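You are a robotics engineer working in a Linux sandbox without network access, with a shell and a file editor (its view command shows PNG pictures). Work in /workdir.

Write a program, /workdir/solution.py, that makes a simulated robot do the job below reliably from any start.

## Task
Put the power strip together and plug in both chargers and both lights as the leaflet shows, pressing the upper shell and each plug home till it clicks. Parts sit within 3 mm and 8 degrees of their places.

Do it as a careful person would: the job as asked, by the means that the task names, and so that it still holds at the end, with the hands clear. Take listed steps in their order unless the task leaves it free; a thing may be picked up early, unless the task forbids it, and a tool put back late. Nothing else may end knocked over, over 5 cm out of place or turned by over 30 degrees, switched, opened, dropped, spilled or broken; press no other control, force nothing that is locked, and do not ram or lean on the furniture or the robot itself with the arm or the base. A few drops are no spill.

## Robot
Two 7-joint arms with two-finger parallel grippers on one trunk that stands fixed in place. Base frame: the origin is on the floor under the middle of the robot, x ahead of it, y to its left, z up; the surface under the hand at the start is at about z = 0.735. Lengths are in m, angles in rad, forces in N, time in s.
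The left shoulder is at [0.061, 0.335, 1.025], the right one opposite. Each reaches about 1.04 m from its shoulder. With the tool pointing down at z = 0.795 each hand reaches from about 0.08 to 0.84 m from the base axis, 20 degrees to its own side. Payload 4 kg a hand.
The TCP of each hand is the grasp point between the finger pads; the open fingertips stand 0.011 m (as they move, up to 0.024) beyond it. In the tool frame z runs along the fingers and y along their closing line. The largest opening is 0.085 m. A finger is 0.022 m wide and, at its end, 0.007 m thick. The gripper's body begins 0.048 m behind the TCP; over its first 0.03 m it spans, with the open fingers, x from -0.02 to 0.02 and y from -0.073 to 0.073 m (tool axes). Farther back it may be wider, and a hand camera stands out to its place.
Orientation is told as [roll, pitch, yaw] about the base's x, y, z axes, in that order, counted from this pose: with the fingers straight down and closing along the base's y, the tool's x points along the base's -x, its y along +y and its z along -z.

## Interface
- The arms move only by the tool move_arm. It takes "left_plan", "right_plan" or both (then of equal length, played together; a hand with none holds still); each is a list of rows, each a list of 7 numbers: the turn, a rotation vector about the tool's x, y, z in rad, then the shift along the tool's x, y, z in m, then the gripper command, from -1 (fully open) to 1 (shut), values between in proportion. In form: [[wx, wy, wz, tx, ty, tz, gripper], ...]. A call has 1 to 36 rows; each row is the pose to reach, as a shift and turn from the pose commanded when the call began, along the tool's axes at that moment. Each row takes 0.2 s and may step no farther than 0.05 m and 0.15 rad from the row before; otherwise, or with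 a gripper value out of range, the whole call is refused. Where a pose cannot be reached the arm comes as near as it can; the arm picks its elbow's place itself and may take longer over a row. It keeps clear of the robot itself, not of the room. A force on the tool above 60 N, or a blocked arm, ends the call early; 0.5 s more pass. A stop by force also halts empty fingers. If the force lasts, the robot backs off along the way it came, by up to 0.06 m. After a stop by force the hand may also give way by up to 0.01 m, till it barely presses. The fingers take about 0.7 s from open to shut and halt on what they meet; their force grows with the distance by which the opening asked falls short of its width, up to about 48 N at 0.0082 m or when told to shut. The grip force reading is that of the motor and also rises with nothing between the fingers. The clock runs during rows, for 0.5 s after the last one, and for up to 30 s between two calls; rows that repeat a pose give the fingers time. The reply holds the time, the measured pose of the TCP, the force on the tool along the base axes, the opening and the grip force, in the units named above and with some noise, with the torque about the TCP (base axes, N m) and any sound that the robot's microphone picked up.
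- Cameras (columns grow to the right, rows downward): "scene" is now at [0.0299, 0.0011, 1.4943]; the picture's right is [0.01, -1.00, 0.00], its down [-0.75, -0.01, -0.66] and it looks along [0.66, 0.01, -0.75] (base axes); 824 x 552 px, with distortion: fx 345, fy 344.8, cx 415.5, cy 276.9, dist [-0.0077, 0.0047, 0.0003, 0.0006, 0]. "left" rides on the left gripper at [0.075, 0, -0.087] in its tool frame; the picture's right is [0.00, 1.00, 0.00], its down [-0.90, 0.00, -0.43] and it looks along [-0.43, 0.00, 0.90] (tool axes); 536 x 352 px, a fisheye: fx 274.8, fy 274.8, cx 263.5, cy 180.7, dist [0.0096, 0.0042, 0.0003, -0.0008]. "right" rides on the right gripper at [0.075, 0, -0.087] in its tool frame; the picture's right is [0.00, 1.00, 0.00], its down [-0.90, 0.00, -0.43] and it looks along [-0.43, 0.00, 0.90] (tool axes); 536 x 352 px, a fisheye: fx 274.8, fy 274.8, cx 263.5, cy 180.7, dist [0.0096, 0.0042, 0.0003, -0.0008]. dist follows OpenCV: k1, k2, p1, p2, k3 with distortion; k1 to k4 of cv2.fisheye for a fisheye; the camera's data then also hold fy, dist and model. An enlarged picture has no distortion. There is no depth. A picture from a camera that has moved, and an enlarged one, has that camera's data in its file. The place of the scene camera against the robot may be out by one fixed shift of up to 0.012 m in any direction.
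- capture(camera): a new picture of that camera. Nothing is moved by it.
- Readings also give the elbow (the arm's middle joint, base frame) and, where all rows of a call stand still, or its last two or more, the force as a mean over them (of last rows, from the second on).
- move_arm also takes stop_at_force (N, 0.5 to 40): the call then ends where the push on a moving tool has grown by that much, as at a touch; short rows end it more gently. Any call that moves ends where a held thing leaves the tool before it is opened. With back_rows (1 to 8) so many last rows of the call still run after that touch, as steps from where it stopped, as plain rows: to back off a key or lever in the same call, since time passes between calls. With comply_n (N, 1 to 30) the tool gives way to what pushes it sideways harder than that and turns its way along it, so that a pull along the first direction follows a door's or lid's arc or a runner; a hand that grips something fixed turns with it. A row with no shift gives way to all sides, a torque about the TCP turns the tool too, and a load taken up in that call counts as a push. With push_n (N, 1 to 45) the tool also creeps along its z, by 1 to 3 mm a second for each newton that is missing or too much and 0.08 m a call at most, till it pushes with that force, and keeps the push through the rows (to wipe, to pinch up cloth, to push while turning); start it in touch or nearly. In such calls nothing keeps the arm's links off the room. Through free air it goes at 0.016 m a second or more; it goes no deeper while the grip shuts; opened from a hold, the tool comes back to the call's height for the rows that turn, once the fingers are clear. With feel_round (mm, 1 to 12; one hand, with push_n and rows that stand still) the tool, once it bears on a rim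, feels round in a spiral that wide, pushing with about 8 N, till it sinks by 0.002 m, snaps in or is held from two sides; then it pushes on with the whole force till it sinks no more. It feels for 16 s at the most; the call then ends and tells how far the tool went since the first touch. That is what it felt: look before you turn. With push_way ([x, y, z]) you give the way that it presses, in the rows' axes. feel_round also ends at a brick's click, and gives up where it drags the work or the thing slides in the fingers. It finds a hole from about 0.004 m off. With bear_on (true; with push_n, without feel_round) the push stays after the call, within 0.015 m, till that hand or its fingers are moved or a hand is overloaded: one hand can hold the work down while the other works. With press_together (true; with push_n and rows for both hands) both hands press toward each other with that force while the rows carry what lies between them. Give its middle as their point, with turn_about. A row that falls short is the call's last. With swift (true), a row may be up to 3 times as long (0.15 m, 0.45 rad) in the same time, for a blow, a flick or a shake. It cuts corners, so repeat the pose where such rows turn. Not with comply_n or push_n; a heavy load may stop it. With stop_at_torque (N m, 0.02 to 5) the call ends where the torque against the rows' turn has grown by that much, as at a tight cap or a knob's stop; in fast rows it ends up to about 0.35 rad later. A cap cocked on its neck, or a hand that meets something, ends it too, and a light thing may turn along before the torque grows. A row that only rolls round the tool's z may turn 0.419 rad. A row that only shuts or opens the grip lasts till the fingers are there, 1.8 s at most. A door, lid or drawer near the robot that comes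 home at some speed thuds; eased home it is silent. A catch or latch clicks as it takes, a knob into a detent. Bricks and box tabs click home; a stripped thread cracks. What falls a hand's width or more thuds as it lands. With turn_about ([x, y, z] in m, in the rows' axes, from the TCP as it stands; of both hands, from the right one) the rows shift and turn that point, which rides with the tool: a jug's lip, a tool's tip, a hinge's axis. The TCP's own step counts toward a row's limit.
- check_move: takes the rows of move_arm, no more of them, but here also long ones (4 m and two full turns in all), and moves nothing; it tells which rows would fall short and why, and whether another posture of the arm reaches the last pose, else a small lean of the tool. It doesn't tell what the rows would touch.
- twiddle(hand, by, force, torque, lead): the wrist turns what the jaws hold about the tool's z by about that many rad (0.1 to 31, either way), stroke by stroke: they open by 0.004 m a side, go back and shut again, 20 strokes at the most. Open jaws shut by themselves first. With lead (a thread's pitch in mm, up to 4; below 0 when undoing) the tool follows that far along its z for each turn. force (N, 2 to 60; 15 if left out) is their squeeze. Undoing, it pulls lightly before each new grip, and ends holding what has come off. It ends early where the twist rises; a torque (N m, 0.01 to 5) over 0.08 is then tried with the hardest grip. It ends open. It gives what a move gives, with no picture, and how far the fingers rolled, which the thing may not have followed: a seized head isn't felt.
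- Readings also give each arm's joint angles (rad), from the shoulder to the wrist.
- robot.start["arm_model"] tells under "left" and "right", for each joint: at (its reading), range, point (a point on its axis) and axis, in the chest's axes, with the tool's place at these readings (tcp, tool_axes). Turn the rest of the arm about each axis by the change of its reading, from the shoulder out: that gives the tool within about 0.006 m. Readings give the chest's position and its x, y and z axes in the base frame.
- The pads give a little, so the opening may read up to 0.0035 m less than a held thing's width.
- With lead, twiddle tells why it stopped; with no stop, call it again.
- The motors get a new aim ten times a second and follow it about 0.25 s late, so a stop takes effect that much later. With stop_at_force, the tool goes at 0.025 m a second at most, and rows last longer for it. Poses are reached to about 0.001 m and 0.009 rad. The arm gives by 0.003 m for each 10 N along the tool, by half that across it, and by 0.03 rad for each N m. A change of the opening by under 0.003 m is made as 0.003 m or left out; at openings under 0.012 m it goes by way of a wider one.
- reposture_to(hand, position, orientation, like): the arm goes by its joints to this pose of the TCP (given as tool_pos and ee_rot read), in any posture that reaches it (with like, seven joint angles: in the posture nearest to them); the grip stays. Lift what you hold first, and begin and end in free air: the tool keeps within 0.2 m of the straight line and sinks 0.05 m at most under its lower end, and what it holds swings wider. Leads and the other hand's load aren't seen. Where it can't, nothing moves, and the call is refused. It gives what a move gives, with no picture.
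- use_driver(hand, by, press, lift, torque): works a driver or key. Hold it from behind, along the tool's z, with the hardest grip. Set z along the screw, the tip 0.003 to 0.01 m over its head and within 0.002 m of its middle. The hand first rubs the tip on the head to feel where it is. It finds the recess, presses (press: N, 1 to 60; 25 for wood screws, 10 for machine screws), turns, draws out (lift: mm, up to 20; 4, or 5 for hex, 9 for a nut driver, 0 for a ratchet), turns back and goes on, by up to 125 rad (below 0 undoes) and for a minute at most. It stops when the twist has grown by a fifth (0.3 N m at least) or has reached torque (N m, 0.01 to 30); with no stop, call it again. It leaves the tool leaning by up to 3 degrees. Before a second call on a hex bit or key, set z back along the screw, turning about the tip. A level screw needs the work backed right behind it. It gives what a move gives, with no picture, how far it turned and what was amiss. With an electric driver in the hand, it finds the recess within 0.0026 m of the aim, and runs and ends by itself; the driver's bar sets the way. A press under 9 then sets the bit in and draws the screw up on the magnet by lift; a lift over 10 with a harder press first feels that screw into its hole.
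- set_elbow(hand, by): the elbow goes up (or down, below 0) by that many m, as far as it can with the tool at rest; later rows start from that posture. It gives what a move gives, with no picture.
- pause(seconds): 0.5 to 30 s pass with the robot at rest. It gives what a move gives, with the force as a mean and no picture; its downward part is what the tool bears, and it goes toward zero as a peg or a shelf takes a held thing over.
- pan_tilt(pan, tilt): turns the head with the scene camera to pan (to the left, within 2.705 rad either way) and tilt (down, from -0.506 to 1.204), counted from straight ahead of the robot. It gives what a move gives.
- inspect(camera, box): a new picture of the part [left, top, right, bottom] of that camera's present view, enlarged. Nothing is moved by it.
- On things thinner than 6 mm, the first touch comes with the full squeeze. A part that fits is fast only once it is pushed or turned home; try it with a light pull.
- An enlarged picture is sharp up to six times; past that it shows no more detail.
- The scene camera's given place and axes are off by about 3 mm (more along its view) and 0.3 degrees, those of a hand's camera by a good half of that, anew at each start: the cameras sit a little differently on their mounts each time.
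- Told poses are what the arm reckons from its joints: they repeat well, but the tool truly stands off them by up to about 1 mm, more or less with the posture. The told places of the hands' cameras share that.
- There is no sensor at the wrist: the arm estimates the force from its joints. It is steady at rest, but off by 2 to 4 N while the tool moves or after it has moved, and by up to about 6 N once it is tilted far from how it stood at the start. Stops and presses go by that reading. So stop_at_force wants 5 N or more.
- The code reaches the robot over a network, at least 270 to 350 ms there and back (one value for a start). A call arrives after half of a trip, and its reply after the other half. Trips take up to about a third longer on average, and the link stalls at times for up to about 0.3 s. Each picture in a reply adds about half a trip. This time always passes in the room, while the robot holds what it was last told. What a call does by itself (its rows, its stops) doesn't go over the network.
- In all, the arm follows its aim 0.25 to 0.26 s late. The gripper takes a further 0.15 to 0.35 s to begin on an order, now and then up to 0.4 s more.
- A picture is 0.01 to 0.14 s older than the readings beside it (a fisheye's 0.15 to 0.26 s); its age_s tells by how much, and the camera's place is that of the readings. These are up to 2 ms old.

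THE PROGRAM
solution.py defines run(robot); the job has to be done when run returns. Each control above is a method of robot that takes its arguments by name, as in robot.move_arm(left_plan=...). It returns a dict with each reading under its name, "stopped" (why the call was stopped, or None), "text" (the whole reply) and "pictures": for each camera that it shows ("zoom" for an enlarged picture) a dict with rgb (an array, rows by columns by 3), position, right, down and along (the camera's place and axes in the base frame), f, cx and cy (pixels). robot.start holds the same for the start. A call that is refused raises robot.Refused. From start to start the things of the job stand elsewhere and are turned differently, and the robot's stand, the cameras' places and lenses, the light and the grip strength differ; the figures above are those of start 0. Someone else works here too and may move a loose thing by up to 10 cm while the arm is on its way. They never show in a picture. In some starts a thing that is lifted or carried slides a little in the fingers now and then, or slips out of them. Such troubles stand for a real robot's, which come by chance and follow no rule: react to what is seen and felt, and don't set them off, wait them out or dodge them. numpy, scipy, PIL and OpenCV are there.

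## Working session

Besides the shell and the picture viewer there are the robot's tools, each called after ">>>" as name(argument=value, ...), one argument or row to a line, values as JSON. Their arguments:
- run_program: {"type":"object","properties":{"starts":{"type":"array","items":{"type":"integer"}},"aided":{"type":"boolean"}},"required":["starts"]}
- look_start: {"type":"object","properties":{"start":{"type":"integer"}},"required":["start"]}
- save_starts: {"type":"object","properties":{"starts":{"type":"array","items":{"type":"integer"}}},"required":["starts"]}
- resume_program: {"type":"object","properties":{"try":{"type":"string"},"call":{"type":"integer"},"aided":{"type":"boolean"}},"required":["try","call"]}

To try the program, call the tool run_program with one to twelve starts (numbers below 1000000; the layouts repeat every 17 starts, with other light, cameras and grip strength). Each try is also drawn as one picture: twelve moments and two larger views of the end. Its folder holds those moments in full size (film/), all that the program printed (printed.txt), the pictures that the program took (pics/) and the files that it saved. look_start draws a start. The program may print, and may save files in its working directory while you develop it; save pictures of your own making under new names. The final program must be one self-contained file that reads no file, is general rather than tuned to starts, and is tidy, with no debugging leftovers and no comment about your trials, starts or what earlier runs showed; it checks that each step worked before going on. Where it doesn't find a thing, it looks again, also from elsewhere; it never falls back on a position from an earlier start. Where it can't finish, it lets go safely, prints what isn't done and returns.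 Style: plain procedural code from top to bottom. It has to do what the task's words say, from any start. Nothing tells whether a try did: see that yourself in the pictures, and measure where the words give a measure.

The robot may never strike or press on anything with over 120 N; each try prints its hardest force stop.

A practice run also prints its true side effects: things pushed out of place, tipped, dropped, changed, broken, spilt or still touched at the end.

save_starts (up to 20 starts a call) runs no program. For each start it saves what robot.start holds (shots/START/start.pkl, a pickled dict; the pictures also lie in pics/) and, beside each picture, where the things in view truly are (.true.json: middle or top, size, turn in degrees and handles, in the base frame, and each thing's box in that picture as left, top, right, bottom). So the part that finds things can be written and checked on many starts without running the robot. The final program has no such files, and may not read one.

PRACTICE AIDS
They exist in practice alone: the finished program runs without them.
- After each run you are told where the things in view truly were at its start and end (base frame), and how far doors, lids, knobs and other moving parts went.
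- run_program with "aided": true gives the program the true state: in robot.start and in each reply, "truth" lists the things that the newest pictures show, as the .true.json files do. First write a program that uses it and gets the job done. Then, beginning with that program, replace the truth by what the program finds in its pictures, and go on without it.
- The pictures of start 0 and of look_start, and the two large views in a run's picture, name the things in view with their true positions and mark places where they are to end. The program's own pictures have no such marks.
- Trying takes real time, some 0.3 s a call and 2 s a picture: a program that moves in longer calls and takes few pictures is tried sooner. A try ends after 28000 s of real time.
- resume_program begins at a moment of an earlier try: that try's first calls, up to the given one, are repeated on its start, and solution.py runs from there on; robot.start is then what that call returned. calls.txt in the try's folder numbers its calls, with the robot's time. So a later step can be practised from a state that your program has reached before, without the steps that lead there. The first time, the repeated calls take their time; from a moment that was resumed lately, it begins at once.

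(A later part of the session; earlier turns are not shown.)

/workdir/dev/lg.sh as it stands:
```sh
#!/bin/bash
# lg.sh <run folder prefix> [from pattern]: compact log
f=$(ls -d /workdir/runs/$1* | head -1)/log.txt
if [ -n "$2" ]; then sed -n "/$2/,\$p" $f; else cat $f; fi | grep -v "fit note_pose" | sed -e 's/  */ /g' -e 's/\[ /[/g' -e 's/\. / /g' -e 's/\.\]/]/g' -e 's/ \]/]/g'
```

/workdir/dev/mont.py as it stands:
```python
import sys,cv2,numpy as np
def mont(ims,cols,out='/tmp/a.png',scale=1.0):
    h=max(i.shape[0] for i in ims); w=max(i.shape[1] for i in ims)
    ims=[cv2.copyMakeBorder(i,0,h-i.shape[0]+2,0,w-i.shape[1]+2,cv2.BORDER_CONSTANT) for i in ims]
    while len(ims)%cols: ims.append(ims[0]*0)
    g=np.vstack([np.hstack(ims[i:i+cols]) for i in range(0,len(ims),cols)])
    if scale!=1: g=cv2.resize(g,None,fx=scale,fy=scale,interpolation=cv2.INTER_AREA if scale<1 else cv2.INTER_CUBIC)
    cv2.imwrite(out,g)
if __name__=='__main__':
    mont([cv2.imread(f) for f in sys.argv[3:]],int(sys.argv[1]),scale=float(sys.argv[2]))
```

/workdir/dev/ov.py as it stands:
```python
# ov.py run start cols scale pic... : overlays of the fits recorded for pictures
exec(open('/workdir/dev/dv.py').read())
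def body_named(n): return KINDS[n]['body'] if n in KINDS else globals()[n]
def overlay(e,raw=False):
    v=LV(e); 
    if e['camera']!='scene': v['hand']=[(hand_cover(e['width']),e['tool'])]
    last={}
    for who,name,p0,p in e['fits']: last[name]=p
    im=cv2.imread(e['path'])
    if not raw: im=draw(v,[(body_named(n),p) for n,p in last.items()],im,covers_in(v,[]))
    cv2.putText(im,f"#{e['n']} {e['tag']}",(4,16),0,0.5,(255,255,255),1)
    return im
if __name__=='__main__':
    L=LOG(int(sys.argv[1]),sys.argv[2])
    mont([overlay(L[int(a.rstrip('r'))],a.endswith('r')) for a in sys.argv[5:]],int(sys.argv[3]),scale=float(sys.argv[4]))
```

```bash
cd /workdir && for r in runs/017_start* runs/018_start3[5-9]; do echo $r; dev/lg.sh $(basename $r) "== upper shell" | awk '/== green/{exit} {print}' | grep -B7 "snap" | grep -v "fit\|pic\|LOAD" | tail -7 | cut -c1-110; done 2>/dev/null | head -120; grep "pic " runs/018_start34/log.txt | tail -22
```

```text
runs/017_start18
 #176 t320 l [610 139.5 835.2] e [0.3 0.3 0.4] [2 -5 -4] F [-2 -1 -1] w54.0 35N 
 #177 t322 l [609.5 138.9 826] e [-0.2 -0.3 0.3] [1 5 4] F [-2 -1 -1] w54.0 35N 8.0 
 #178 t327 l [610.3 138.9 789.1] e [0.6 -0.3 4.4] [2 -1 3] F [-1 2 3] w54.0 35N 8.0 STOP row 21 (left hand): t
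 #179 t329 l [610.7 139 789] e [0.8 -0.7 5.1] [2 -1 1] F [-3 1 10] w54.0 35N 
 #180 t330 l [610.9 139 789] e [1.3 -1.2 10.3] [2 -1 1] F [-4 2 18] w54.0 35N 
 #181 t332 l [610.5 139.1 788] e [1.5 -1.8 14.5] [0 -1 1] F [-6 2 24] w54.0 35N heard: snap
runs/017_start19
 #165 t313 l [609.5 40.7 834.3] e [-0.5 0.2 -0.4] [2 0 0] F [-2 0 0] w54.1 31N 
 #166 t314 l [609.9 40.7 818.3] e [-0.1 0.2 -0.2] [2 0 0] F [-1 -1 0] w54.1 32N 8.0 
 #167 t319 l [610.5 40 782.1] e [0.5 -0.5 4.6] [0 -1 0] F [-1 -1 7] w54.1 32N 8.0 
 #168 t321 l [610.8 39.6 782] e [0.6 -0.8 9.7] [0 -1 0] F [-4 0 14] w54.1 32N 
 #169 t323 l [611.4 39.2 782.1] e [1.7 -1.3 15] [0 -1 2] F [-6 2 22] w54.1 32N 
 #170 t325 l [610.7 39.6 780.9] e [2 -1.5 19] [0 -3 2] F [-7 2 28] w54.1 32N heard: snap
runs/017_start21
 #172 t313 l [610.4 139.2 818.5] e [0.5 -0.2 0.3] [-4 0 0] F [1 0 -1] w54.4 32N 8.0 
 #173 t318 l [610.2 139.6 782] e [0.3 0.2 4.8] [-2 -4 0] F [-1 0 2] w54.4 31N 8.0 STOP row 21 (left hand): tou
 #174 t320 l [610.2 139.6 781.8] e [0.7 0.1 5] [-2 -4 0] F [-1 0 9] w54.4 31N 
 #175 t322 l [610.5 139.6 781.7] e [1.6 -0.2 10.1] [-2 -4 -2] F [-4 1 17] w54.4 32N 
 #176 t324 l [610.6 139.6 781.6] e [2.8 -0.8 15.2] [-2 -6 -2] F [-3 1 24] w54.1 32N 
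 #177 t325 l [610.9 139.7 781.3] e [4.1 -1.2 20.1] [-8 -13 0] F [-4 1 31] w54.1 32N 
 #178 t327 l [610.7 140 777.7] e [5.1 -1.4 21.7] [-11 -13 7] F [-4 1 34] w54.1 32N heard: snap
runs/017_start22
 #165 t330 l [610.5 38.9 832.3] e [-0.1 0.2 -0.6] [3 1 3] F [-1 1 -2] w54.0 30N 
 #166 t332 l [611 38.6 816.7] e [0.4 -0.1 -0.6] [3 1 3] F [-2 0 0] w54.0 31N 8.0 
 #167 t338 l [611.4 38.3 780.7] e [0.8 -0.4 4.4] [2 -4 1] F [0 3 2] w54.0 31N 8.0 STOP row 21 (left hand): tou
 #168 t340 l [611.7 38.3 780.6] e [0.9 -0.7 5.1] [2 -4 1] F [-2 3 10] w54.0 30N 
 #169 t341 l [611.9 38.2 780.5] e [1.5 -1.3 10.2] [2 -4 1] F [-3 4 17] w54.0 31N 
 #170 t343 l [612.2 38.2 780.4] e [2.4 -2 15.3] [2 -6 -1] F [-6 5 24] w54.0 31N 
 #171 t345 l [611.6 38.2 779.4] e [2.9 -2.9 19.5] [-1 -6 0] F [-5 4 28] w54.0 31N heard: snap
runs/017_start23
 #167 t317 l [609.6 -10.4 834.9] e [-0.1 -0.3 0.2] [-1 -3 4] F [-2 -2 1] w53.9 39N 
 #168 t318 l [609.8 -9.7 819.1] e [0.1 0.4 0.3] [-1 -3 4] F [0 0 2] w53.9 39N 8.0 
 #169 t324 l [610.3 -10.6 782.6] e [0.6 -0.5 4.8] [0 -3 2] F [-3 2 7] w53.9 39N 8.0 
 #170 t325 l [610.5 -10.6 782.5] e [1.1 -1.3 9.9] [0 -5 0] F [-4 2 13] w53.9 39N 
 #171 t327 l [610.8 -10.6 782.4] e [1.8 -2.1 15] [0 -3 0] F [-5 2 19] w53.9 40N 
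 #172 t329 l [610.8 -10.5 781.2] e [2.5 -2.9 19] [0 -3 -2] F [-7 4 26] w53.9 40N heard: snap
runs/017_start24
 #167 t316 l [608.5 39.9 832.7] e [-1 0.5 -0.8] [0 -5 3] F [1 -2 0] w54.0 34N 
 #168 t318 l [609.3 39.6 817.4] e [-0.2 0.2 -0.5] [0 3 3] F [2 -1 0] w54.0 34N 8.0 
 #169 t323 l [609.8 39 780.9] e [0.3 -0.4 4] [-2 -4 1] F [1 1 7] w54.0 35N 8.0 
 #170 t325 l [610.2 39 780.7] e [0.6 -1 9] [-2 -4 1] F [-1 1 14] w54.0 35N 
 #171 t327 l [610.1 39.3 779.9] e [1 -1.4 13.4] [-3 -4 0] F [-3 2 20] w54.0 34N heard: snap
runs/017_start26
runs/017_start27
 #168 t324 l [609.9 90.6 834.7] e [-0.3 0 0.4] [2 -4 -2] F [1 1 -2] w54.0 30N 
 #169 t326 l [610.3 91.1 818.1] e [0.1 0.5 0] [-1 3 -1] F [1 1 0] w54.0 30N 8.0 
 #170 t331 l [610.7 90.4 781.5] e [0.5 -0.2 4.4] [0 -2 -2] F [-1 2 6] w54.0 30N 8.0 
 #171 t333 l [610.9 90.3 781.4] e [1 -0.5 9.5] [-2 -4 -2] F [-3 3 13] w54.0 30N 
 #172 t335 l [611 90.2 781.2] e [1.9 -1 14.5] [-3 -4 -1] F [-3 2 19] w54.0 31N 
 #173 t337 l [610.6 90.5 780.3] e [2.5 -1 18.8] [-5 -6 -2] F [-4 4 26] w54.0 30N heard: snap
runs/017_start28
 #165 t312 l [608.7 39.6 833.9] e [-0.2 -0.1 -0.6] [1 -3 2] F [0 1 -1] w54.0 33N 
 #166 t313 l [608.5 39.9 817.8] e [-0.4 0.2 -0.1] [1 -3 2] F [0 0 -1] w54.0 32N 8.0 
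 #167 t319 l [609.1 39.4 782.5] e [0.2 -0.3 5.6] [-3 -5 0] F [0 0 -2] w54.0 33N 8.0 STOP row 21 (left hand): t
 #168 t320 l [609.3 39.5 781.8] e [0.2 -0.1 4.5] [-3 -5 -2] F [-1 1 3] w54.0 32N 
 #169 t322 l [609.8 39 781.6] e [0.8 -0.5 9.5] [-3 -5 -2] F [-2 1 11] w54.0 32N 
 #170 t324 l [609.7 39.3 780.5] e [1.1 -0.4 13.6] [-3 -5 -3] F [-4 3 17] w54.0 32N heard: snap
runs/017_start29
 #214 t390 l [609.7 41.8 833.4] e [-0.6 -0 -0.4] [4 -6 0] F [1 0 0] w54.0 39N 
 #215 t392 l [610.1 41.8 817.3] e [-0.2 -0 -0.7] [3 5 1] F [0 0 -2] w54.0 39N 8.0 
 #216 t398 l [610.1 41.6 781.4] e [-0.2 -0.2 4.4] [-2 0 6] F [2 0 1] w54.0 38N 8.0 STOP row 21 (left hand): to
 #217 t400 l [610.3 41.3 781.3] e [-0.1 -0.4 5.1] [-2 0 6] F [-2 1 8] w54.0 38N 
 #218 t401 l [610.2 41.1 781.2] e [0.6 -0.8 10.2] [-4 -2 6] F [-2 1 15] w54.0 38N 
 #219 t403 l [610.2 40.7 781] e [1.3 -1.4 15.2] [-4 -2 7] F [-4 2 22] w54.0 39N 
 #220 t405 l [610 41 780] e [2.5 -1.6 19.4] [-6 -4 6] F [-5 2 28] w54.0 39N heard: snap
runs/017_start31
 #165 t307 l [610.2 39.2 835.4] e [0.4 -0.3 0.7] [-3 -2 -2] F [0 1 2] w54.0 40N 
 #166 t309 l [609.6 39.3 819.1] e [-0.2 -0.2 -0.1] [-1 -2 -3] F [-1 -1 -1] w54.0 39N 8.0 
 #167 t314 l [610.1 39.7 782] e [0.3 0.2 3.8] [1 -4 -3] F [-1 -1 4] w54.0 40N 8.0 STOP row 21 (left hand): tou
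 #168 t316 l [610.2 39.5 781.8] e [0.5 0.5 5] [1 -4 -3] F [-3 1 11] w54.0 40N 
 #169 t318 l [610.5 39.4 781.7] e [1.4 0.3 10.1] [0 -6 -2] F [-4 2 18] w54.0 40N 
 #170 t320 l [610 39.7 780.8] e [1.9 0.4 14.4] [0 -6 -4] F [-3 4 22] w54.0 40N heard: snap
runs/017_start32
 #165 t308 l [609.9 40.4 835.4] e [-0.2 -0.2 0.7] [1 1 1] F [-1 1 -1] w54.1 33N 
 #166 t310 l [609.9 40.6 818.8] e [-0.2 0 -0.1] [1 1 1] F [-2 -1 2] w54.1 32N 8.0 
 #167 t315 l [610.2 40 782.3] e [0.1 -0.6 4.4] [0 -5 0] F [0 3 3] w54.1 32N 8.0 STOP row 21 (left hand): touch
 #168 t317 l [610.7 40.1 782.2] e [0.3 -1 5.1] [0 -5 0] F [-1 3 10] w54.1 32N 
 #169 t319 l [611.1 40.2 782] e [0.7 -1.5 10.1] [0 -5 0] F [-3 5 18] w54.1 33N 
 #170 t321 l [611.4 40.2 781.9] e [1.5 -2.4 15.2] [0 -5 -1] F [-5 5 24] w54.1 32N 
 #171 t322 l [610.8 40.4 780.9] e [1.9 -3.2 19.4] [-4 -6 -1] F [-6 5 30] w54.1 32N heard: snap
runs/018_start35
 #207 t413 l [610.2 139.6 833.3] e [0.3 -0.1 -0.6] [-1 -4 1] F [-2 0 -1] w54.0 30N 
 #208 t415 l [610.1 139.5 818.3] e [0.2 -0.2 -0.1] [-1 -3 1] F [-1 0 0] w54.0 30N 8.0 
 #209 t420 l [609.9 139.7 780.8] e [-0 0 3.4] [-2 -4 -1] F [-2 2 4] w54.0 30N 8.0 
 #210 t422 l [610.2 139.6 780.7] e [0.3 -0.5 8.5] [-2 -4 -1] F [-3 3 12] w54.0 30N 
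 #211 t424 l [610.9 139.5 780.5] e [1.3 -1.3 13.5] [-2 -4 -2] F [-5 3 20] w54.0 30N 
 #212 t425 l [611.1 139.6 780.2] e [2.3 -1.8 18.4] [-5 -8 -2] F [-6 3 26] w54.0 30N 
 #213 t427 l [610.6 139.9 777.9] e [2.8 -2.2 21.3] [-8 -7 -2] F [-8 1 32] w54.0 30N heard: snap
runs/018_start36
 #236 t511 l [610.1 39.8 834] e [0.4 -0 -0] [5 -3 4] F [0 -2 0] w54.0 30N 
 #237 t512 l [609.6 39.5 818.3] e [-0.1 -0.3 0.1] [-4 -3 -5] F [0 -1 0] w54.0 30N 8.0 
 #238 t518 l [610.7 39.4 781.4] e [1 -0.4 4.2] [0 -3 -5] F [0 0 7] w54.0 30N 8.0 
 #239 t519 l [610.8 39.4 781.3] e [1.2 -0.8 9.3] [-4 -5 -5] F [-1 -1 13] w54.0 29N 
 #240 t521 l [611.1 39.3 781.2] e [1.8 -1.1 14.4] [-5 -5 -3] F [-4 2 22] w54.0 30N 
 #241 t523 l [610.6 39.5 780.2] e [2.4 -1.9 18.6] [-7 -9 -3] F [-3 2 27] w54.0 29N heard: snap
runs/018_start37
 #237 t568 l [609.5 90.1 833.6] e [-0.2 -0.1 -0.1] [3 -5 2] F [0 -1 -2] w54.0 33N 
 #238 t570 l [609.2 90 817.4] e [-0.5 -0.2 -0.5] [3 -5 2] F [0 1 0] w54.0 33N 8.0 
 #239 t575 l [610.2 90 780.9] e [0.5 -0.2 4] [-3 -3 1] F [-1 -2 4] w54.0 32N 8.0 
 #240 t577 l [610.6 90 780.8] e [1.1 0.1 9.1] [-1 -3 1] F [-3 4 16] w54.0 33N 
 #241 t579 l [610.7 89.9 780.5] e [2 -1.2 14] [-3 -5 1] F [0 2 20] w54.0 34N 
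 #242 t581 l [611.1 90 780.3] e [2.5 -1.9 19] [-5 -5 1] F [-5 1 27] w54.0 33N 
 #243 t583 l [610.8 90.3 778.7] e [3.5 -2.2 22.6] [-6 -8 0] F [-6 2 31] w54.0 33N heard: snap
runs/018_start38
 #239 t468 l [609.9 139.5 834] e [-0.2 -0.4 -0.2] [-2 0 5] F [0 0 -1] w54.0 31N 
 #240 t470 l [610.1 140.2 818.6] e [-0 0.3 -0] [-2 0 -5] F [0 -1 1] w54.0 31N 8.0 
 #241 t475 l [611.1 140.1 781.1] e [1 0.2 3.5] [2 -5 -4] F [0 1 6] w54.0 30N 8.0 
 #242 t477 l [611.4 140.1 781] e [1.4 0 8.6] [2 -5 -4] F [-3 1 14] w54.0 30N 
 #243 t479 l [610.9 140.5 779.7] e [1.5 0.2 12.5] [0 -5 -4] F [-5 2 20] w54.0 30N heard: snap
runs/018_start39
 #198 t400 l [609.5 39.6 833.2] e [-0 -0.1 -0.6] [-2 -4 -5] F [1 -3 1] w54.0 37N 
 #199 t402 l [609.5 39.7 817.1] e [-0 0 -0.6] [-2 -4 -5] F [0 -1 1] w54.0 37N 8.0 
 #200 t408 l [609.7 39.3 781] e [0.2 -0.4 4.3] [1 -4 -5] F [-1 0 2] w54.0 37N 8.0 STOP row 21 (left hand): tou
 #201 t410 l [609.8 39.6 780.9] e [0.7 -0.8 5.1] [1 -4 -5] F [-1 0 9] w54.0 37N 
 #202 t412 l [610.2 39.5 780.8] e [1.5 -1.6 10.2] [1 -4 -3] F [-3 1 16] w54.0 38N 
 #203 t414 l [610.4 39.3 780.8] e [2.7 -2.8 15.4] [-1 -6 -3] F [-3 0 21] w54.0 37N 
 #204 t416 l [610.2 39.5 779.6] e [3.3 -3.3 19.4] [-4 -5 -3] F [-4 0 26] w54.0 38N heard: snap
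  #174 pic 53 scene f 1289 scene_views
  #176 pic 54 left f 1074 look_closely
  #179 pic 55 left f 956 look_closely
  #185 pic 56 left f 750 look_at_load
  #186 pic 57 left f 304 arm_error
  #192 pic 58 left f 1168 seated
  #195 pic 59 left f 992 look_closely
  #201 pic 60 left f 763 look_at_load
  #202 pic 61 left f 285 arm_error
  #208 pic 62 left f 1176 seated
  #212 pic 63 right f 927 look_closely
  #219 pic 64 scene f 1229 scene_views
  #220 pic 65 scene f 1289 scene_views
  #222 pic 66 right f 940 look_closely
  #224 pic 67 scene f 1229 scene_views
  #225 pic 68 scene f 1289 scene_views
  #228 pic 69 left f 339 look_closely
  #234 pic 70 left f 323 look_at_load
  #235 pic 71 left f 250 arm_error
  #250 pic 72 right f 517 look_closely
  #307 pic 73 right f 516 look_closely
  #337 pic 74 right f 515 look_closely
```

```bash
cd /workdir && python3 dev/ov.py 18 34 2 1.3 67r 68r 72r 74r; dev/lg.sh 018_start34 | awk '/== upper shell/{exit} {print}' | grep "==\|PRINT\|INJECT\|SEATED\|PLAN\|LOOK\|SURVEY" | cut -c1-150
```

```text
 SURVEY contact bar [775.2 5.4 751] tilt 0 /0 err [0.2 0.4 -0] flat
 SURVEY contact bar [715.1 5.5 751] tilt 0 /0 err [0.1 0.5 -0] flat
 SURVEY overload breaker [580.8 245.6 761] tilt 0 /0 err [0.8 0.6 1] flat
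 SURVEY rocker module [590.5 180.5 761.4] tilt 0 /0 err [0.5 0.5 0.4] flat
 SURVEY charging module [670.4 235.4 759.4] tilt 0 /0 err [0.4 0.4 0.4] flat
 SURVEY socket insert [609.9 -224.7 759.4] tilt 0 /0 err [-0.1 0.3 0.4] flat
 SURVEY socket insert [750.4 150.4 759.4] tilt 0 /0 err [0.4 0.4 0.4] flat
 SURVEY socket insert [761 230.6 759.4] tilt 0 /0 err [1 0.6 0.4] flat
 SURVEY upper shell [670.7 315.5 758.8] tilt 0 /0 err [0.7 0.5 -0.2] flat
 SURVEY green charger [684.4 -336.6 756] tilt 90 /90 err [-0.6 0.4 -0] flat
 SURVEY pink charger [779 -399 744.8] tilt 77 /76 err [6 -3 -7.2] 
 SURVEY night light [624.5 -299.1 759] tilt 90 /90 err [-0.5 0.9 0] flat
 SURVEY stick lamp [753.5 -145.7 773.7] tilt 0 /0 err [3.5 -0.7 -3.3] flat
 SURVEYED 13.0s
== contact bar (call 18)
 PLAN contact bar l worth -5.2 w3/17 tip [0 0 14] pick yaw 90 lean 40H r726 place yaw 90 lean 40H r578 0.9s
 LOOK contact bar True [776.2 5.5 750.8] tilt 0 /0 err [1.2 0.5 -0.2] flat 0.2s
 SEATED True
== contact bar (call 35)
 PLAN contact bar l worth -1.0 w3/17 tip [0 0 10] pick yaw 90 lean 15H r702 place yaw 90 lean 15H r607 0.6s
 LOOK contact bar True [716.4 6.1 750.9] tilt 0 /0 err [1.4 1.1 -0.1] flat 0.1s
 SEATED True
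== overload breaker (call 51)
 PLAN overload breaker l worth 1.0 w14/28 tip [0 0 11] pick yaw 186 lean 0 r533 place yaw 180 lean 0 r605 2.5s
 LOOK overload breaker True [580.1 246 761.1] tilt 0 /0 err [0.1 1 1.1] flat 0.2s
INJECT overload breaker 2/5 [610 94 824]
PRINT Trouble: the overload breaker was dropped for practice
== overload breaker (call 60)
 SURVEY overload breaker [600.4 157.9 759] tilt 42 /40 err [1.4 0.9 -2] 
 SURVEYED 2.2s
 LOOK overload breaker True [599.6 159 761.1] tilt 40 /40 err [0.6 2 0.1] 3.8s
 LOOK rocker module True [591.1 181.6 761.3] tilt 0 /0 err [1.1 1.6 0.3] flat 0.2s
 PLAN overload breaker l worth -1.7 w40/54 tip [8 0 14] pick yaw 85 lean 25H r555 place yaw 90 lean 15L r647 0.7s
 LOOK overload breaker True [599.5 158.6 760.7] tilt 42 /40 err [0.5 1.6 -0.3] 3.7s
 LOOK rocker module True [591 181.4 761.3] tilt 0 /0 err [1 1.4 0.3] flat 0.2s
 SEATED True
== rocker module (call 80)
 PLAN rocker module l worth 1.2 w40/54 tip [0 0 11] pick yaw 85 lean 0 r557 place yaw 90 lean 0 r616 2.6s
 LOOK rocker module True [590.8 181.6 761.2] tilt 0 /0 err [0.8 1.6 0.2] flat 0.2s
INJECT rocker module 2/4 [610 66 822]
PRINT Trouble: the rocker module was dropped for practice
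== rocker module (call 89)
 SURVEY rocker module [573.7 179.1 752.8] tilt 94 /90 err [1.7 1.1 -2.2] 
 SURVEYED 2.4s
 LOOK rocker module True [572.1 179.9 755.6] tilt 97 /90 err [0.1 1.9 0.6] 3.7s
 PLAN rocker module l worth -6.5 w40/54 tip [0 0 28] pick yaw 120 lean 37L r705 place yaw 90 lean 60H r557 0.8s
 LOOK rocker module True [572.2 179.8 754.9] tilt 90 /90 err [0.2 1.8 -0.1] flat 2.9s
 SEATED True
== charging module (call 109)
 PLAN charging module l worth 1.1 w40/54 tip [0 0 14] pick yaw 94 lean 5H r617 place yaw 90 lean 5H r698 2.3s
 LOOK charging module True [670.5 236.3 759.2] tilt 0 /0 err [0.5 1.3 0.2] flat 0.3s
INJECT charging module 9/12 [610 -116 827]
PRINT Trouble: the charging module was dropped for practice
== charging module (call 118)
 SURVEY charging module [694.2 -85 759.4] tilt 0 /180 err [3.2 -0 0.4] flat
 SURVEYED 4.0s
 LOOK charging module True [691.8 -85.4 760.7] tilt 4 /180 err [0.8 -0.4 1.7] 0.3s
 PLAN charging module r worth 1.1 w40/54 tip [0 0 11] pick yaw -128 lean 4 r697 place yaw -90 lean 0 r597 1.2s
 LOOK charging module True [690.1 -86.6 760.1] tilt 5 /180 err [-0.9 -1.6 1.1] 3.9s
 SEATED True
 SURVEYED 0.4s
== socket insert (call 155)
 PLAN socket insert l worth 0.9 w40/54 tip [0 0 14] pick yaw 93 lean 10H r703 place yaw 90 lean 10H r609 2.6s
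 LOOK socket insert True [760.9 231.4 759.4] tilt 0 /0 err [0.9 1.4 0.4] flat 0.4s
INJECT socket insert 4/8 [628 55 828]
PRINT Trouble: the socket insert was dropped for practice
== socket insert (call 164)
 SURVEY socket insert [672.2 101.4 759.4] tilt 0 /6 err [2.2 0.4 -1.6] flat
 SURVEYED 3.1s
 LOOK socket insert True [671.4 102.5 760.4] tilt 6 /6 err [1.4 1.5 -0.6] 0.4s
 PLAN socket insert l worth 0.9 w40/54 tip [-4 0 14] pick yaw 80 lean 8H r685 place yaw 90 lean 5H r620 1.8s
 LOOK socket insert False [671.4 102.5 760.4] tilt 6 /0 err [-12.6 -76.5 1.4] 3.2s
PRINT Trouble: the socket insert isn't where it was
== socket insert (call 172)
 SURVEY socket insert [684.3 180 759.4] tilt 0 /0 err [0.3 1 0.4] flat
 SURVEYED 3.1s
 LOOK socket insert True [684.9 181.4 759.2] tilt 0 /0 err [0.9 2.4 0.2] flat 0.4s
 PLAN socket insert l worth 1.2 w40/54 tip [0 0 14] pick yaw 70 lean 0 r648 place yaw 90 lean 0 r635 1.5s
 LOOK socket insert True [684.9 181.3 759.2] tilt 0 /0 err [0.9 2.3 0.2] flat 0.4s
 SEATED True
== socket insert (call 192)
 PLAN socket insert l worth 0.3 w40/54 tip [0 0 14] pick yaw 84 lean 10H r711 place yaw 90 lean 10H r630 1.4s
 LOOK socket insert True [750.9 151.4 759.2] tilt 0 /0 err [0.9 1.4 0.2] flat 0.4s
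 SEATED True
== socket insert (call 208)
 PLAN socket insert r worth 1.3 w40/54 tip [0 0 11] pick yaw -82 lean 0 r567 place yaw -90 lean 0 r616 2.0s
 LOOK socket insert True [609.9 -225.9 759.2] tilt 0 /0 err [-0.1 -0.9 0.2] flat 0.4s
INJECT socket insert 4/5 [609 -70 822]
PRINT Trouble: the socket insert was dropped for practice
== socket insert (call 218)
 SURVEY socket insert [614.3 -70.7 758.9] tilt 0 /0 err [4.3 0.3 -4.1] 
 SURVEYED 5.4s
 LOOK socket insert True [610.5 -70.5 762.9] tilt 0 /0 err [0.5 0.5 -0.1] 1.3s
 SURVEYED 0.3s
```

View /tmp/a.png

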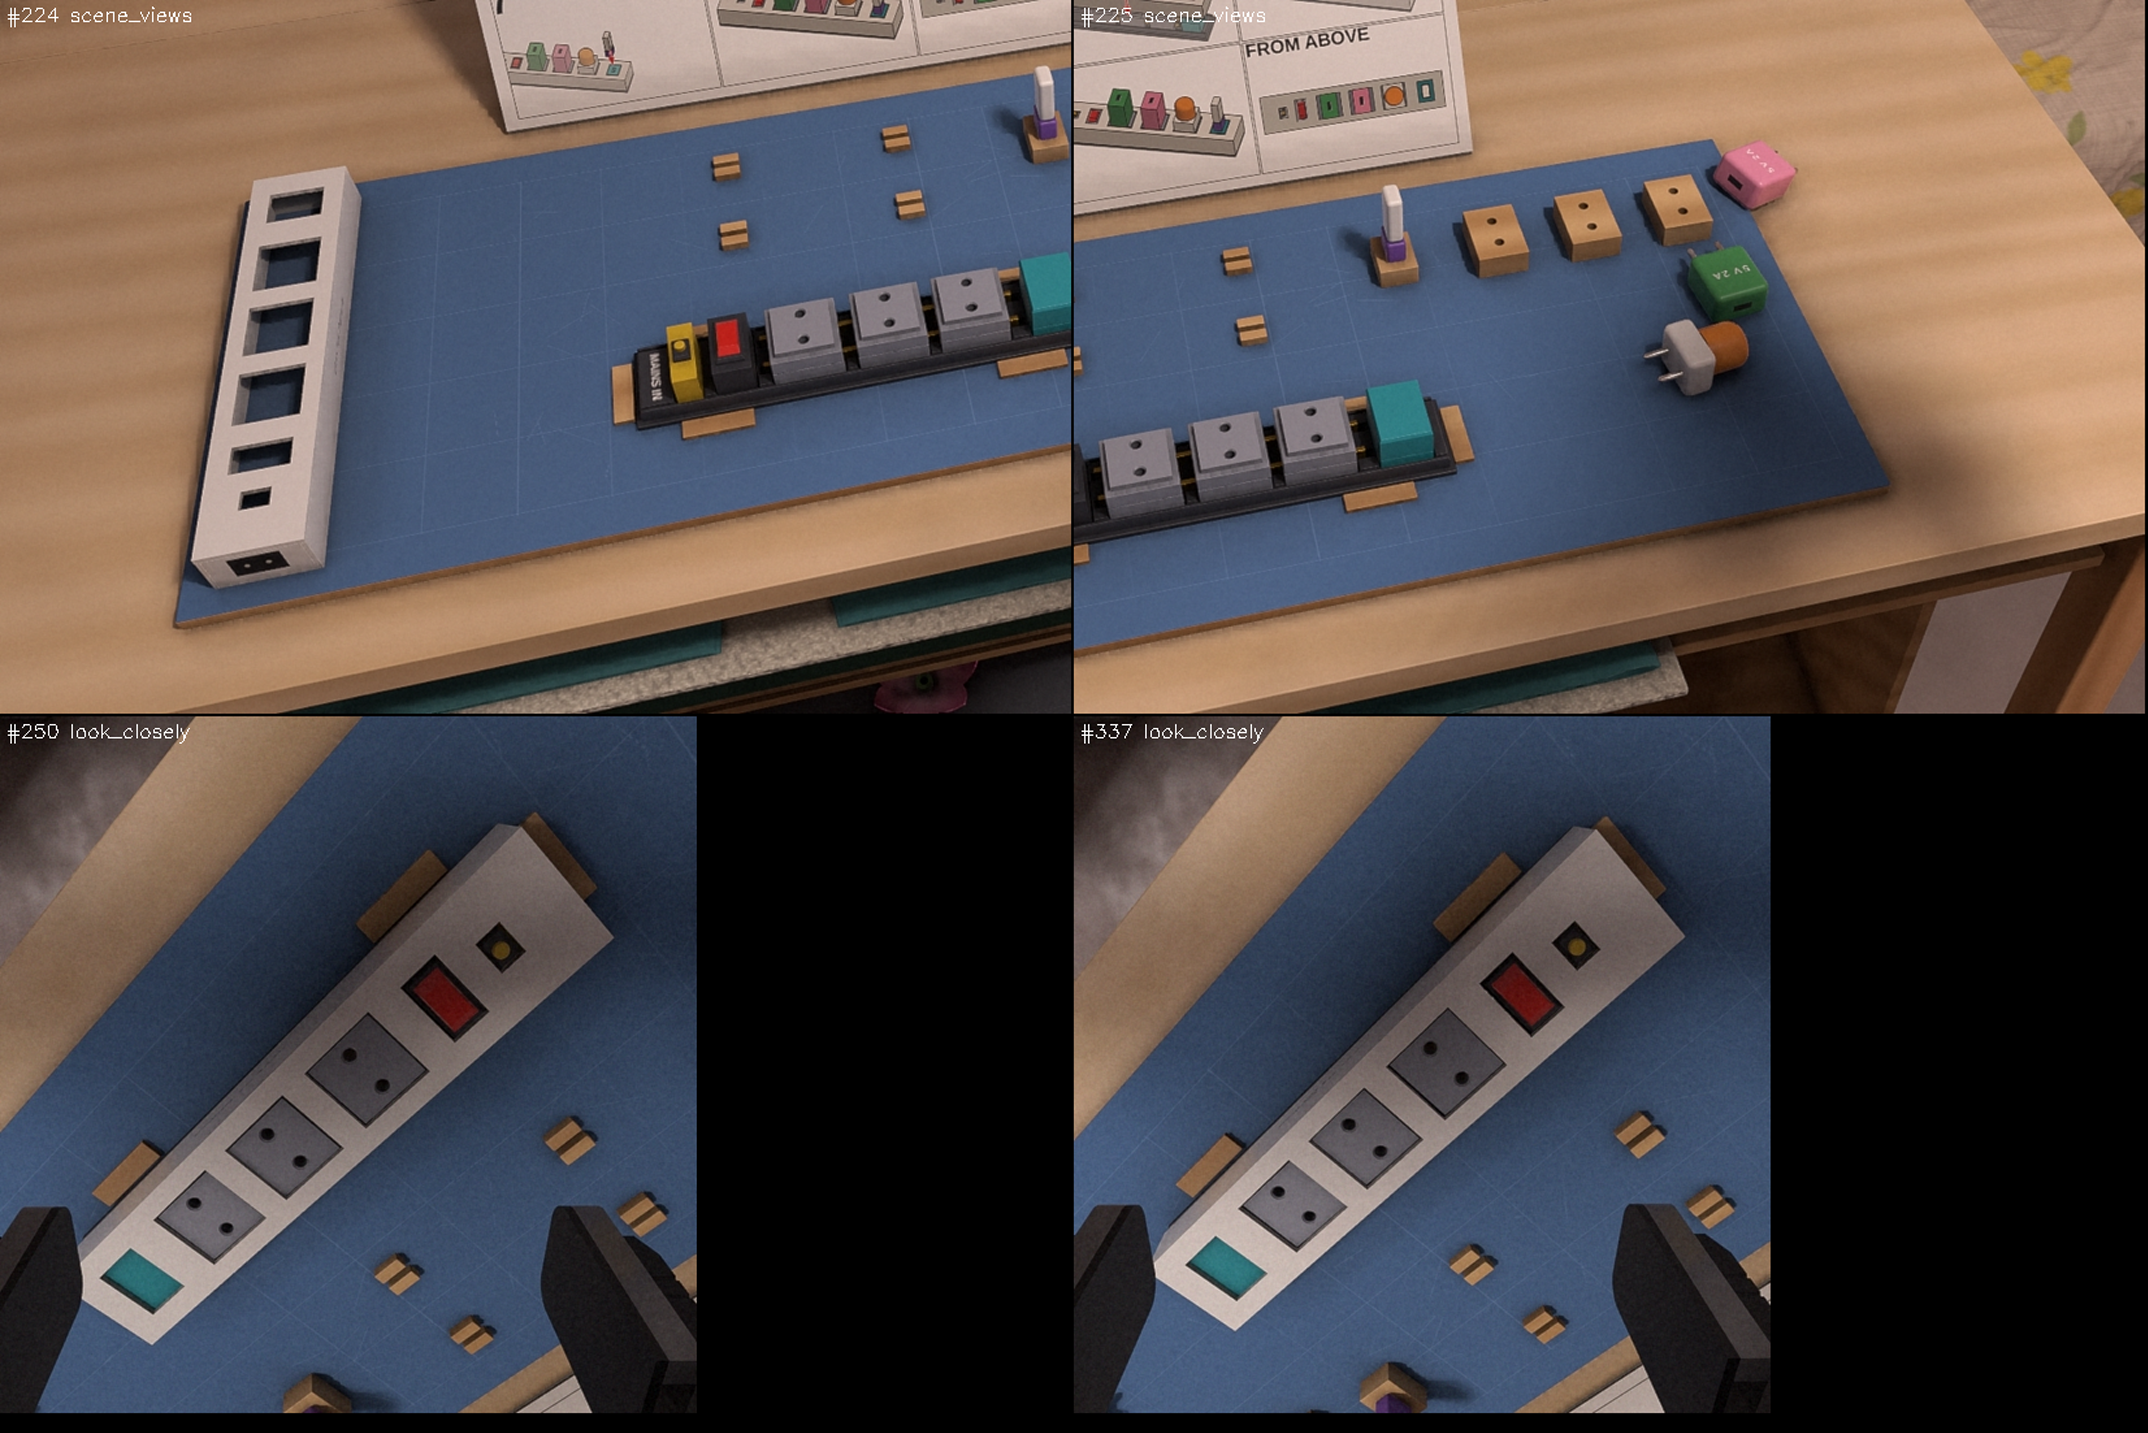

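```bash
cd /workdir && dev/lg.sh 018_start34 "== charging module (call 118" | awk '/== socket/{exit} {print}' | cut -c1-150; cat dev/replay.py; cat dev/dv.py
```

```text
== charging module (call 118)
 #119 pic 34 scene f 1229 scene_views
 #120 pic 35 scene f 1289 scene_views
 SURVEY charging module [694.2 -85 759.4] tilt 0 /180 err [3.2 -0 0.4] flat
 SURVEYED 4.0s
 #121 t259 r [688.2 -79.7 844.8] e [-0.8 0 0.1] [-2 -2 -1] F [1 1 -1] w85.3 0N 
 #122 pic 36 right f 1076 look_closely
 fit judge charging module d [-2.4 -0.4 1.3] deg [1.9 3 -0.1] sc 0.27 sup 44
 fit judge charging module d [-0 0 0] deg [-0 0 -0] sc 0.49 sup 56
 LOOK charging module True [691.8 -85.4 760.7] tilt 4 /180 err [0.8 -0.4 1.7] 0.3s
 PLAN charging module r worth 1.1 w40/54 tip [0 0 11] pick yaw -128 lean 4 r697 place yaw -90 lean 0 r597 1.2s
 #124 t265 r [692.6 -85.9 824] e [-0.1 0.1 -0.5] [0 1 -1] F [0 -1 -2] w53.9 0N 
 #125 pic 37 right f 951 look_closely
 fit judge charging module d [-1.6 -1.1 -0.6] deg [1.7 -6 0.4] sc 0.25 sup 37
 fit judge charging module d [-0 -0.1 -0.1] deg [-0 -0 -0] sc 0.46 sup 54
 LOOK charging module True [690.1 -86.6 760.1] tilt 5 /180 err [-0.9 -1.6 1.1] 3.9s
 #126 t271 r [689.7 -87.6 810.4] e [0.5 0.1 0.1] [-1 0 2] F [0 -1 -2] w54.2 0N 
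 #127 t273 r [688.6 -87.3 778.5] e [-0.6 0.4 -0.3] [-2 2 2] F [0 -2 0] w53.9 0N 8.0 
 #128 t276 r [688.7 -87.3 778.8] e [-0.5 0.4 -0] [-2 2 2] F [0 -2 0] w40.0 47N 
 #129 t277 r [688.5 -87.6 822.6] e [-0.7 0.1 -0.5] [-2 2 2] F [-1 0 -2] w40.0 47N 
 #130 t280 r [609.2 -117.7 823.1] e [-0.3 0.1 0] [3 -2 0] F [0 0 1] w40.0 47N 
 #131 pic 38 right f 734 look_at_load
 fit look_at_load charging module d [-0.3 0.4 0.6] deg [-0.1 -0 0.2] sc 0.25 sup 37
 fit look_at_load charging module d [-0.4 0.4 0.7] deg [-0.1 -0 0.2] sc 0.24 sup 37
 LOAD [609.7 -117.3 805] tilt 0 /176 err [-0.3 -1.3 2] None
 #132 pic 39 right f 365 arm_error
 fit arm_error JIG d [-0 -0.4 -0.3] deg [0 0.2 -0.1] sc 0.52 sup 190
 #133 t282 r [609.2 -118.6 822.5] e [0.1 -0.1 -0.6] [2 -4 4] F [0 0 1] w40.0 47N 
 #134 t285 r [609.3 -118.3 795.7] e [0.2 0.2 0.2] [2 -4 4] F [0 -1 -1] w40.0 47N 8.0 
 #135 t287 r [610 -117.7 788.1] e [0.9 0.8 9.6] [5 -4 4] F [-2 0 -1] w40.0 47N 8.0 STOP row 8 (right hand): touch; the 
 #136 t289 r [609.2 -118.4 821.5] e [0.1 0.1 0.2] [0 0 -1] F [-2 0 -1] w40.0 47N 
 #137 t290 r [609.2 -118.1 821.4] e [0.2 0 0.1] [0 4 -2] F [-2 0 -1] w40.0 47N 
 #138 pic 40 right f 729 look_at_load
 fit look_at_load charging module d [0 -0.1 0.3] deg [-0.1 0 -0] sc 0.24 sup 35
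 fit look_at_load charging module d [0 -0.1 0.3] deg [-0.1 0 -0] sc 0.24 sup 35
 LOAD [609.5 -117.8 803.6] tilt 0 /176 err [0.5 -0.8 2.6] None
 #139 pic 41 right f 363 arm_error
 fit arm_error JIG d [0.1 -0.3 -0.4] deg [0.1 0.2 -0.1] sc 0.53 sup 197
 #140 t293 r [609.2 -118.1 821.4] e [-0.1 0.2 0] [-1 2 -1] F [-2 0 -1] w40.0 47N 
 #141 t295 r [609 -117.8 794.7] e [-0.3 0.5 -0.4] [-1 2 -1] F [-1 -1 1] w40.0 47N 8.0 
 #142 t297 r [609.7 -118.1 788.2] e [0.4 0.2 10.1] [3 -2 1] F [0 1 1] w40.0 46N 8.0 STOP row 8 (right hand): touch; the 
 #143 t299 r [608.6 -118.3 820.4] e [-0.7 -0 -0.7] [3 0 1] F [0 1 0] w40.0 46N 
 #144 t300 r [609 -118 820.7] e [-0.1 0.1 -0.4] [5 2 -1] F [0 1 0] w40.0 47N 
 #145 pic 42 right f 729 look_at_load
 fit look_at_load charging module d [0 0.1 0] deg [-0.1 -0.2 -0] sc 0.24 sup 34
 fit look_at_load charging module d [0 0.1 -0] deg [-0.1 -0.2 -0] sc 0.23 sup 33
 LOAD [609.5 -117.6 802.9] tilt 0 /176 err [0.5 -0.6 1.9] None
 #146 pic 43 right f 362 arm_error
 fit arm_error JIG d [0.3 -0.3 -0.4] deg [0.1 0.2 -0.1] sc 0.53 sup 198
 #147 t303 r [609.9 -119.5 820.6] e [0.6 -0 -0.4] [0 0 1] F [0 2 0] w40.0 46N 
 #148 t305 r [608.9 -119 795] e [-0.4 0.5 -0] [0 0 1] F [1 1 -2] w40.0 47N 8.0 
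 #149 t308 r [609.8 -119.3 783.7] e [0.5 0.2 5.7] [0 0 1] F [1 0 -1] w40.0 47N 8.0 STOP row 9 (right hand): touch; the 
 #150 t309 r [609.1 -119.1 783.6] e [-0.2 0.4 -0.1] [0 0 1] F [1 0 -2] w46.8 0N 
 #151 t311 r [609.1 -119.5 828.9] e [-0.2 -0 0.2] [0 0 1] F [0 -1 0] w46.8 0N 
 #152 pic 44 right f 1153 seated
 fit seated charging module d [-0.5 -1 2.2] deg [-0.4 -0.1 0] sc 0.28 sup 46
 SEATED True
 #153 t315 r [379.4 -479.4 1000.6] e [-0.6 0.6 0.6] [-7 -5 1] F [-1 2 -1] w46.8 0N 
 #154 pic 45 scene f 1229 scene_views
 #155 pic 46 scene f 1289 scene_views
 SURVEYED 0.4s
# replay.py TAG run:start[:pic,pic]... : runs the looking function again on logged pictures
exec(open('/workdir/dev/dv.py').read())
import time,copy
NAMES={'contact bar':'brass contact bar','green charger':'green travel charger','pink charger':'pink travel charger','night light':'orange night light','stick lamp':'purple stick lamp'}
def view_of(e):
    v=LV(e)
    if e['camera']!='scene': v['hand']=[(hand_cover(e['width']),e['tool'])]
    return v
def vs_truth(t,e):
    if t['pose'] is None: return 'NONE'
    c=centre_of(t); tilt=np.degrees(np.arccos(np.clip(t['pose'][2,2],-1,1)))
    cand=[x for x in e['truth'] or [] if x['name']==NAMES.get(t['kind'],t['kind'])]
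    if not cand: return f"{c.round(1)} tilt {tilt:.0f}"
    b=min(cand,key=lambda x:np.linalg.norm(1000*np.array(x['centre'])-c))
    return f"err {(c-1000*np.array(b['centre'])).round(1)} tilt {tilt:.0f}/{b['tilt']}"
FITS=[]
_fp=fit_pose
def fit_pose(body,pose,views,spread,others=(),reaches=(4,1.5,.8),axes=np.eye(4),**k):
    r=_fp(body,pose,views,spread,others,reaches,axes,**k)
    d=axes[:3,:3].T@(apply(r[0],body['middle'])-apply(pose,body['middle']))
    FITS.append(f"d{d.round(1)} r{np.degrees(axes[:3,:3].T@turn_of(r[0]@inv(pose))).round().astype(int)} {r[1]:.2f}/{r[2]:.0f}")
    return r
def entries(args,tag):
    for a in args:
        p=a.split(':'); L=LOG(int(p[0]),p[1])
        for i,e in enumerate(L):
            if e['tag']==tag and (len(p)<3 or str(i) in p[2].split(',')): yield f"{p[0]}:{p[1]}:{i}",e
def squeeze(s): return re.sub(r'\[ ','[',re.sub(' +',' ',s))
if __name__=='__main__':
    tag=sys.argv[1]; ims=[]
    for name,e in entries(sys.argv[2:],tag):
        w=copy.deepcopy(e['state']); v=view_of(e); enlarge=lambda *a,**k: v; FITS.clear(); h=e['camera']; t0=time.time()
        try:
            if tag=='look_at_load':
                t=w[h]['load']; look_at_load(w,h); print(squeeze(f"{name} {t['kind']} {vs_truth(t,e)} | "+' | '.join(FITS)))
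            if tag=='look_closely':
                who,kind,p0,_=e['fits'][0]
                t=min([t for t in w['things'] if t['kind']==kind and t['pose'] is not None],key=lambda t:off_by(t['pose'],p0)[0])
                look_closely(w,h,t); print(squeeze(f"{name} {t['kind']} {vs_truth(t,e)} {t['flat']} {len(FITS)} fits {time.time()-t0:.1f}s"))
            ims.append(draw(v,[(body_of(t),t['pose'])],cv2.imread(e['path']),covers_in(v,[])))
        except Trouble as x: print(name,'TROUBLE',x,FITS[:3]); ims.append(cv2.imread(e['path']))
    if len(ims)<=12: mont(ims,min(3,len(ims)),scale=0.9)
import os
os.environ['OMP_NUM_THREADS']='1'; os.environ['OPENBLAS_NUM_THREADS']='1'
import sys,json,glob
sys.path.insert(0,'/workdir/dev')
for _f in [os.path.basename(p)[:-3] for p in sorted(glob.glob('/workdir/src/*.py'))]:
    import os
    if os.path.exists(f'/workdir/src/{_f}.py'): exec(open(f'/workdir/src/{_f}.py').read())
from pic import load
from mont import mont
np.set_printoptions(precision=2,suppress=True,linewidth=170)
def V(run,n,err=np.eye(4)):
    return make_view(load(glob.glob(f'/workdir/runs/{run:03d}_*/pics/{n:03d}_zoom.png')[0]),err)
def draw(view,items,im=None,covers=(),s=1):
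    if im is None: im=cv2.resize(view['image'][:,:,::-1].astype(np.uint8),None,fx=s,fy=s,interpolation=cv2.INTER_CUBIC)
    for body,pose in items:
        pc=inv(view['pose'])@pose
        m=outline(body,pc,view,covers,6/s)
        for u,k in zip(m['pixels'],m['kinds']):
            u=(u+0.5)*s-0.5
            cv2.circle(im,(int(round(u[0]*8)),int(round(u[1]*8))),7,[(0,255,255),(0,255,0),(0,0,255)][k],-1,cv2.LINE_AA,3)
    return im
def six(x): return frame(x[:3],np.array(x[3:6])/100)
def fit_dims(make,dims,dspread,views,place,spread,rounds=(2,1.2,0.8,0.6,0.5),verbose=True,covers=None):
    """fit dimension dict together with pose numbers"""
    from scipy.spatial import cKDTree
    names=list(dspread); n=len(spread)
    sp=np.r_[spread,[dspread[k] for k in names]]; x=np.zeros(len(sp))
    def body(x):
        d=dict(dims); d.update({k:dims[k]+x[n+i] for i,k in enumerate(names)}); return make(**d),d
    def curves(b,x,v,spc):
        m=outline(b,place(x[:n],v),v,covers(v) if covers else (),spc); return m['pixels'],m['normals'],m
    for reach in rounds:
        b,d=body(x); Q=[]
        for v in views:
            px,nm,m=curves(b,x,v,4); sc=m['scale']; off,st=edges_near(m,int(max(3,reach*sc)))
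            w=st*np.exp(-0.5*(off/(0.5*reach*sc))**2); c=w.argmax(1); i=np.arange(len(c))
            ok=w[i,c]>0.02; Q.append((px[ok],nm[ok],off[i,c][ok],w[i,c][ok],sc))
        def res(x):
            b,_=body(x); out=[]
            for v,(p0,n0,off,w,sc) in zip(views,Q):
                px,nm,_=curves(b,x,v,1.0)
                _,j=cKDTree(np.c_[px,8*nm]).query(np.c_[p0,8*n0])
                sg=np.sign((nm[j]*n0).sum(1))
                out.append(((p0+off[:,None]*n0-px[j])*nm[j]).sum(1)*sg/sc)
            return np.concatenate(out)
        r=res(x); J=np.stack([(res(x+0.05*e)-r)/0.05 for e in np.eye(len(x))],1)
        w=np.concatenate([q[3] for q in Q])*(np.abs(J).max(1)<6)/0.3**2
        H=J.T@(J*w[:,None])+np.diag(sp**-2.); x=x-np.linalg.solve(H,J.T@(w*r)+x/sp**2)
    b,d=body(x); sd=np.sqrt(np.diag(np.linalg.inv(H)))
    if verbose: print('rms',np.sqrt((w*r*r).sum()/w.sum()).round(3),'x',x[:n],' '.join(f'{k}={d[k]:.2f}({sd[n+i]:.2f})' for i,k in enumerate(names)))
    return b,x[:n],d
import pickle
def LOG(run,start='*'):
    d=glob.glob(f'/workdir/runs/{run:03d}_start{start}')[0]; L=pickle.load(open(d+'/log.pkl','rb'))
    fs=sorted(glob.glob(d+'/pics/*_zoom.png'))
    fs=fs[len(fs)-len(L):]
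    for e,f in zip(L,fs):
        e['path']=f
        for t in e.get('state',{}).get('things',[]): t.setdefault('fallen',False)
    return L
def LV(e,err=None):
    v=make_view(load(e['path']),e['err'] if err is None else err,e['cast']); v['tool']=e['tool']; v['width']=e['width']; return v

def SV(start): return LOG(7 if start<9 else 8,start)
```

```bash
cd /workdir && python3 dev/ov.py 18 34 4 0.9 36r 37r 38r 44r 36 37 38 44
```

```text
(no output)
```

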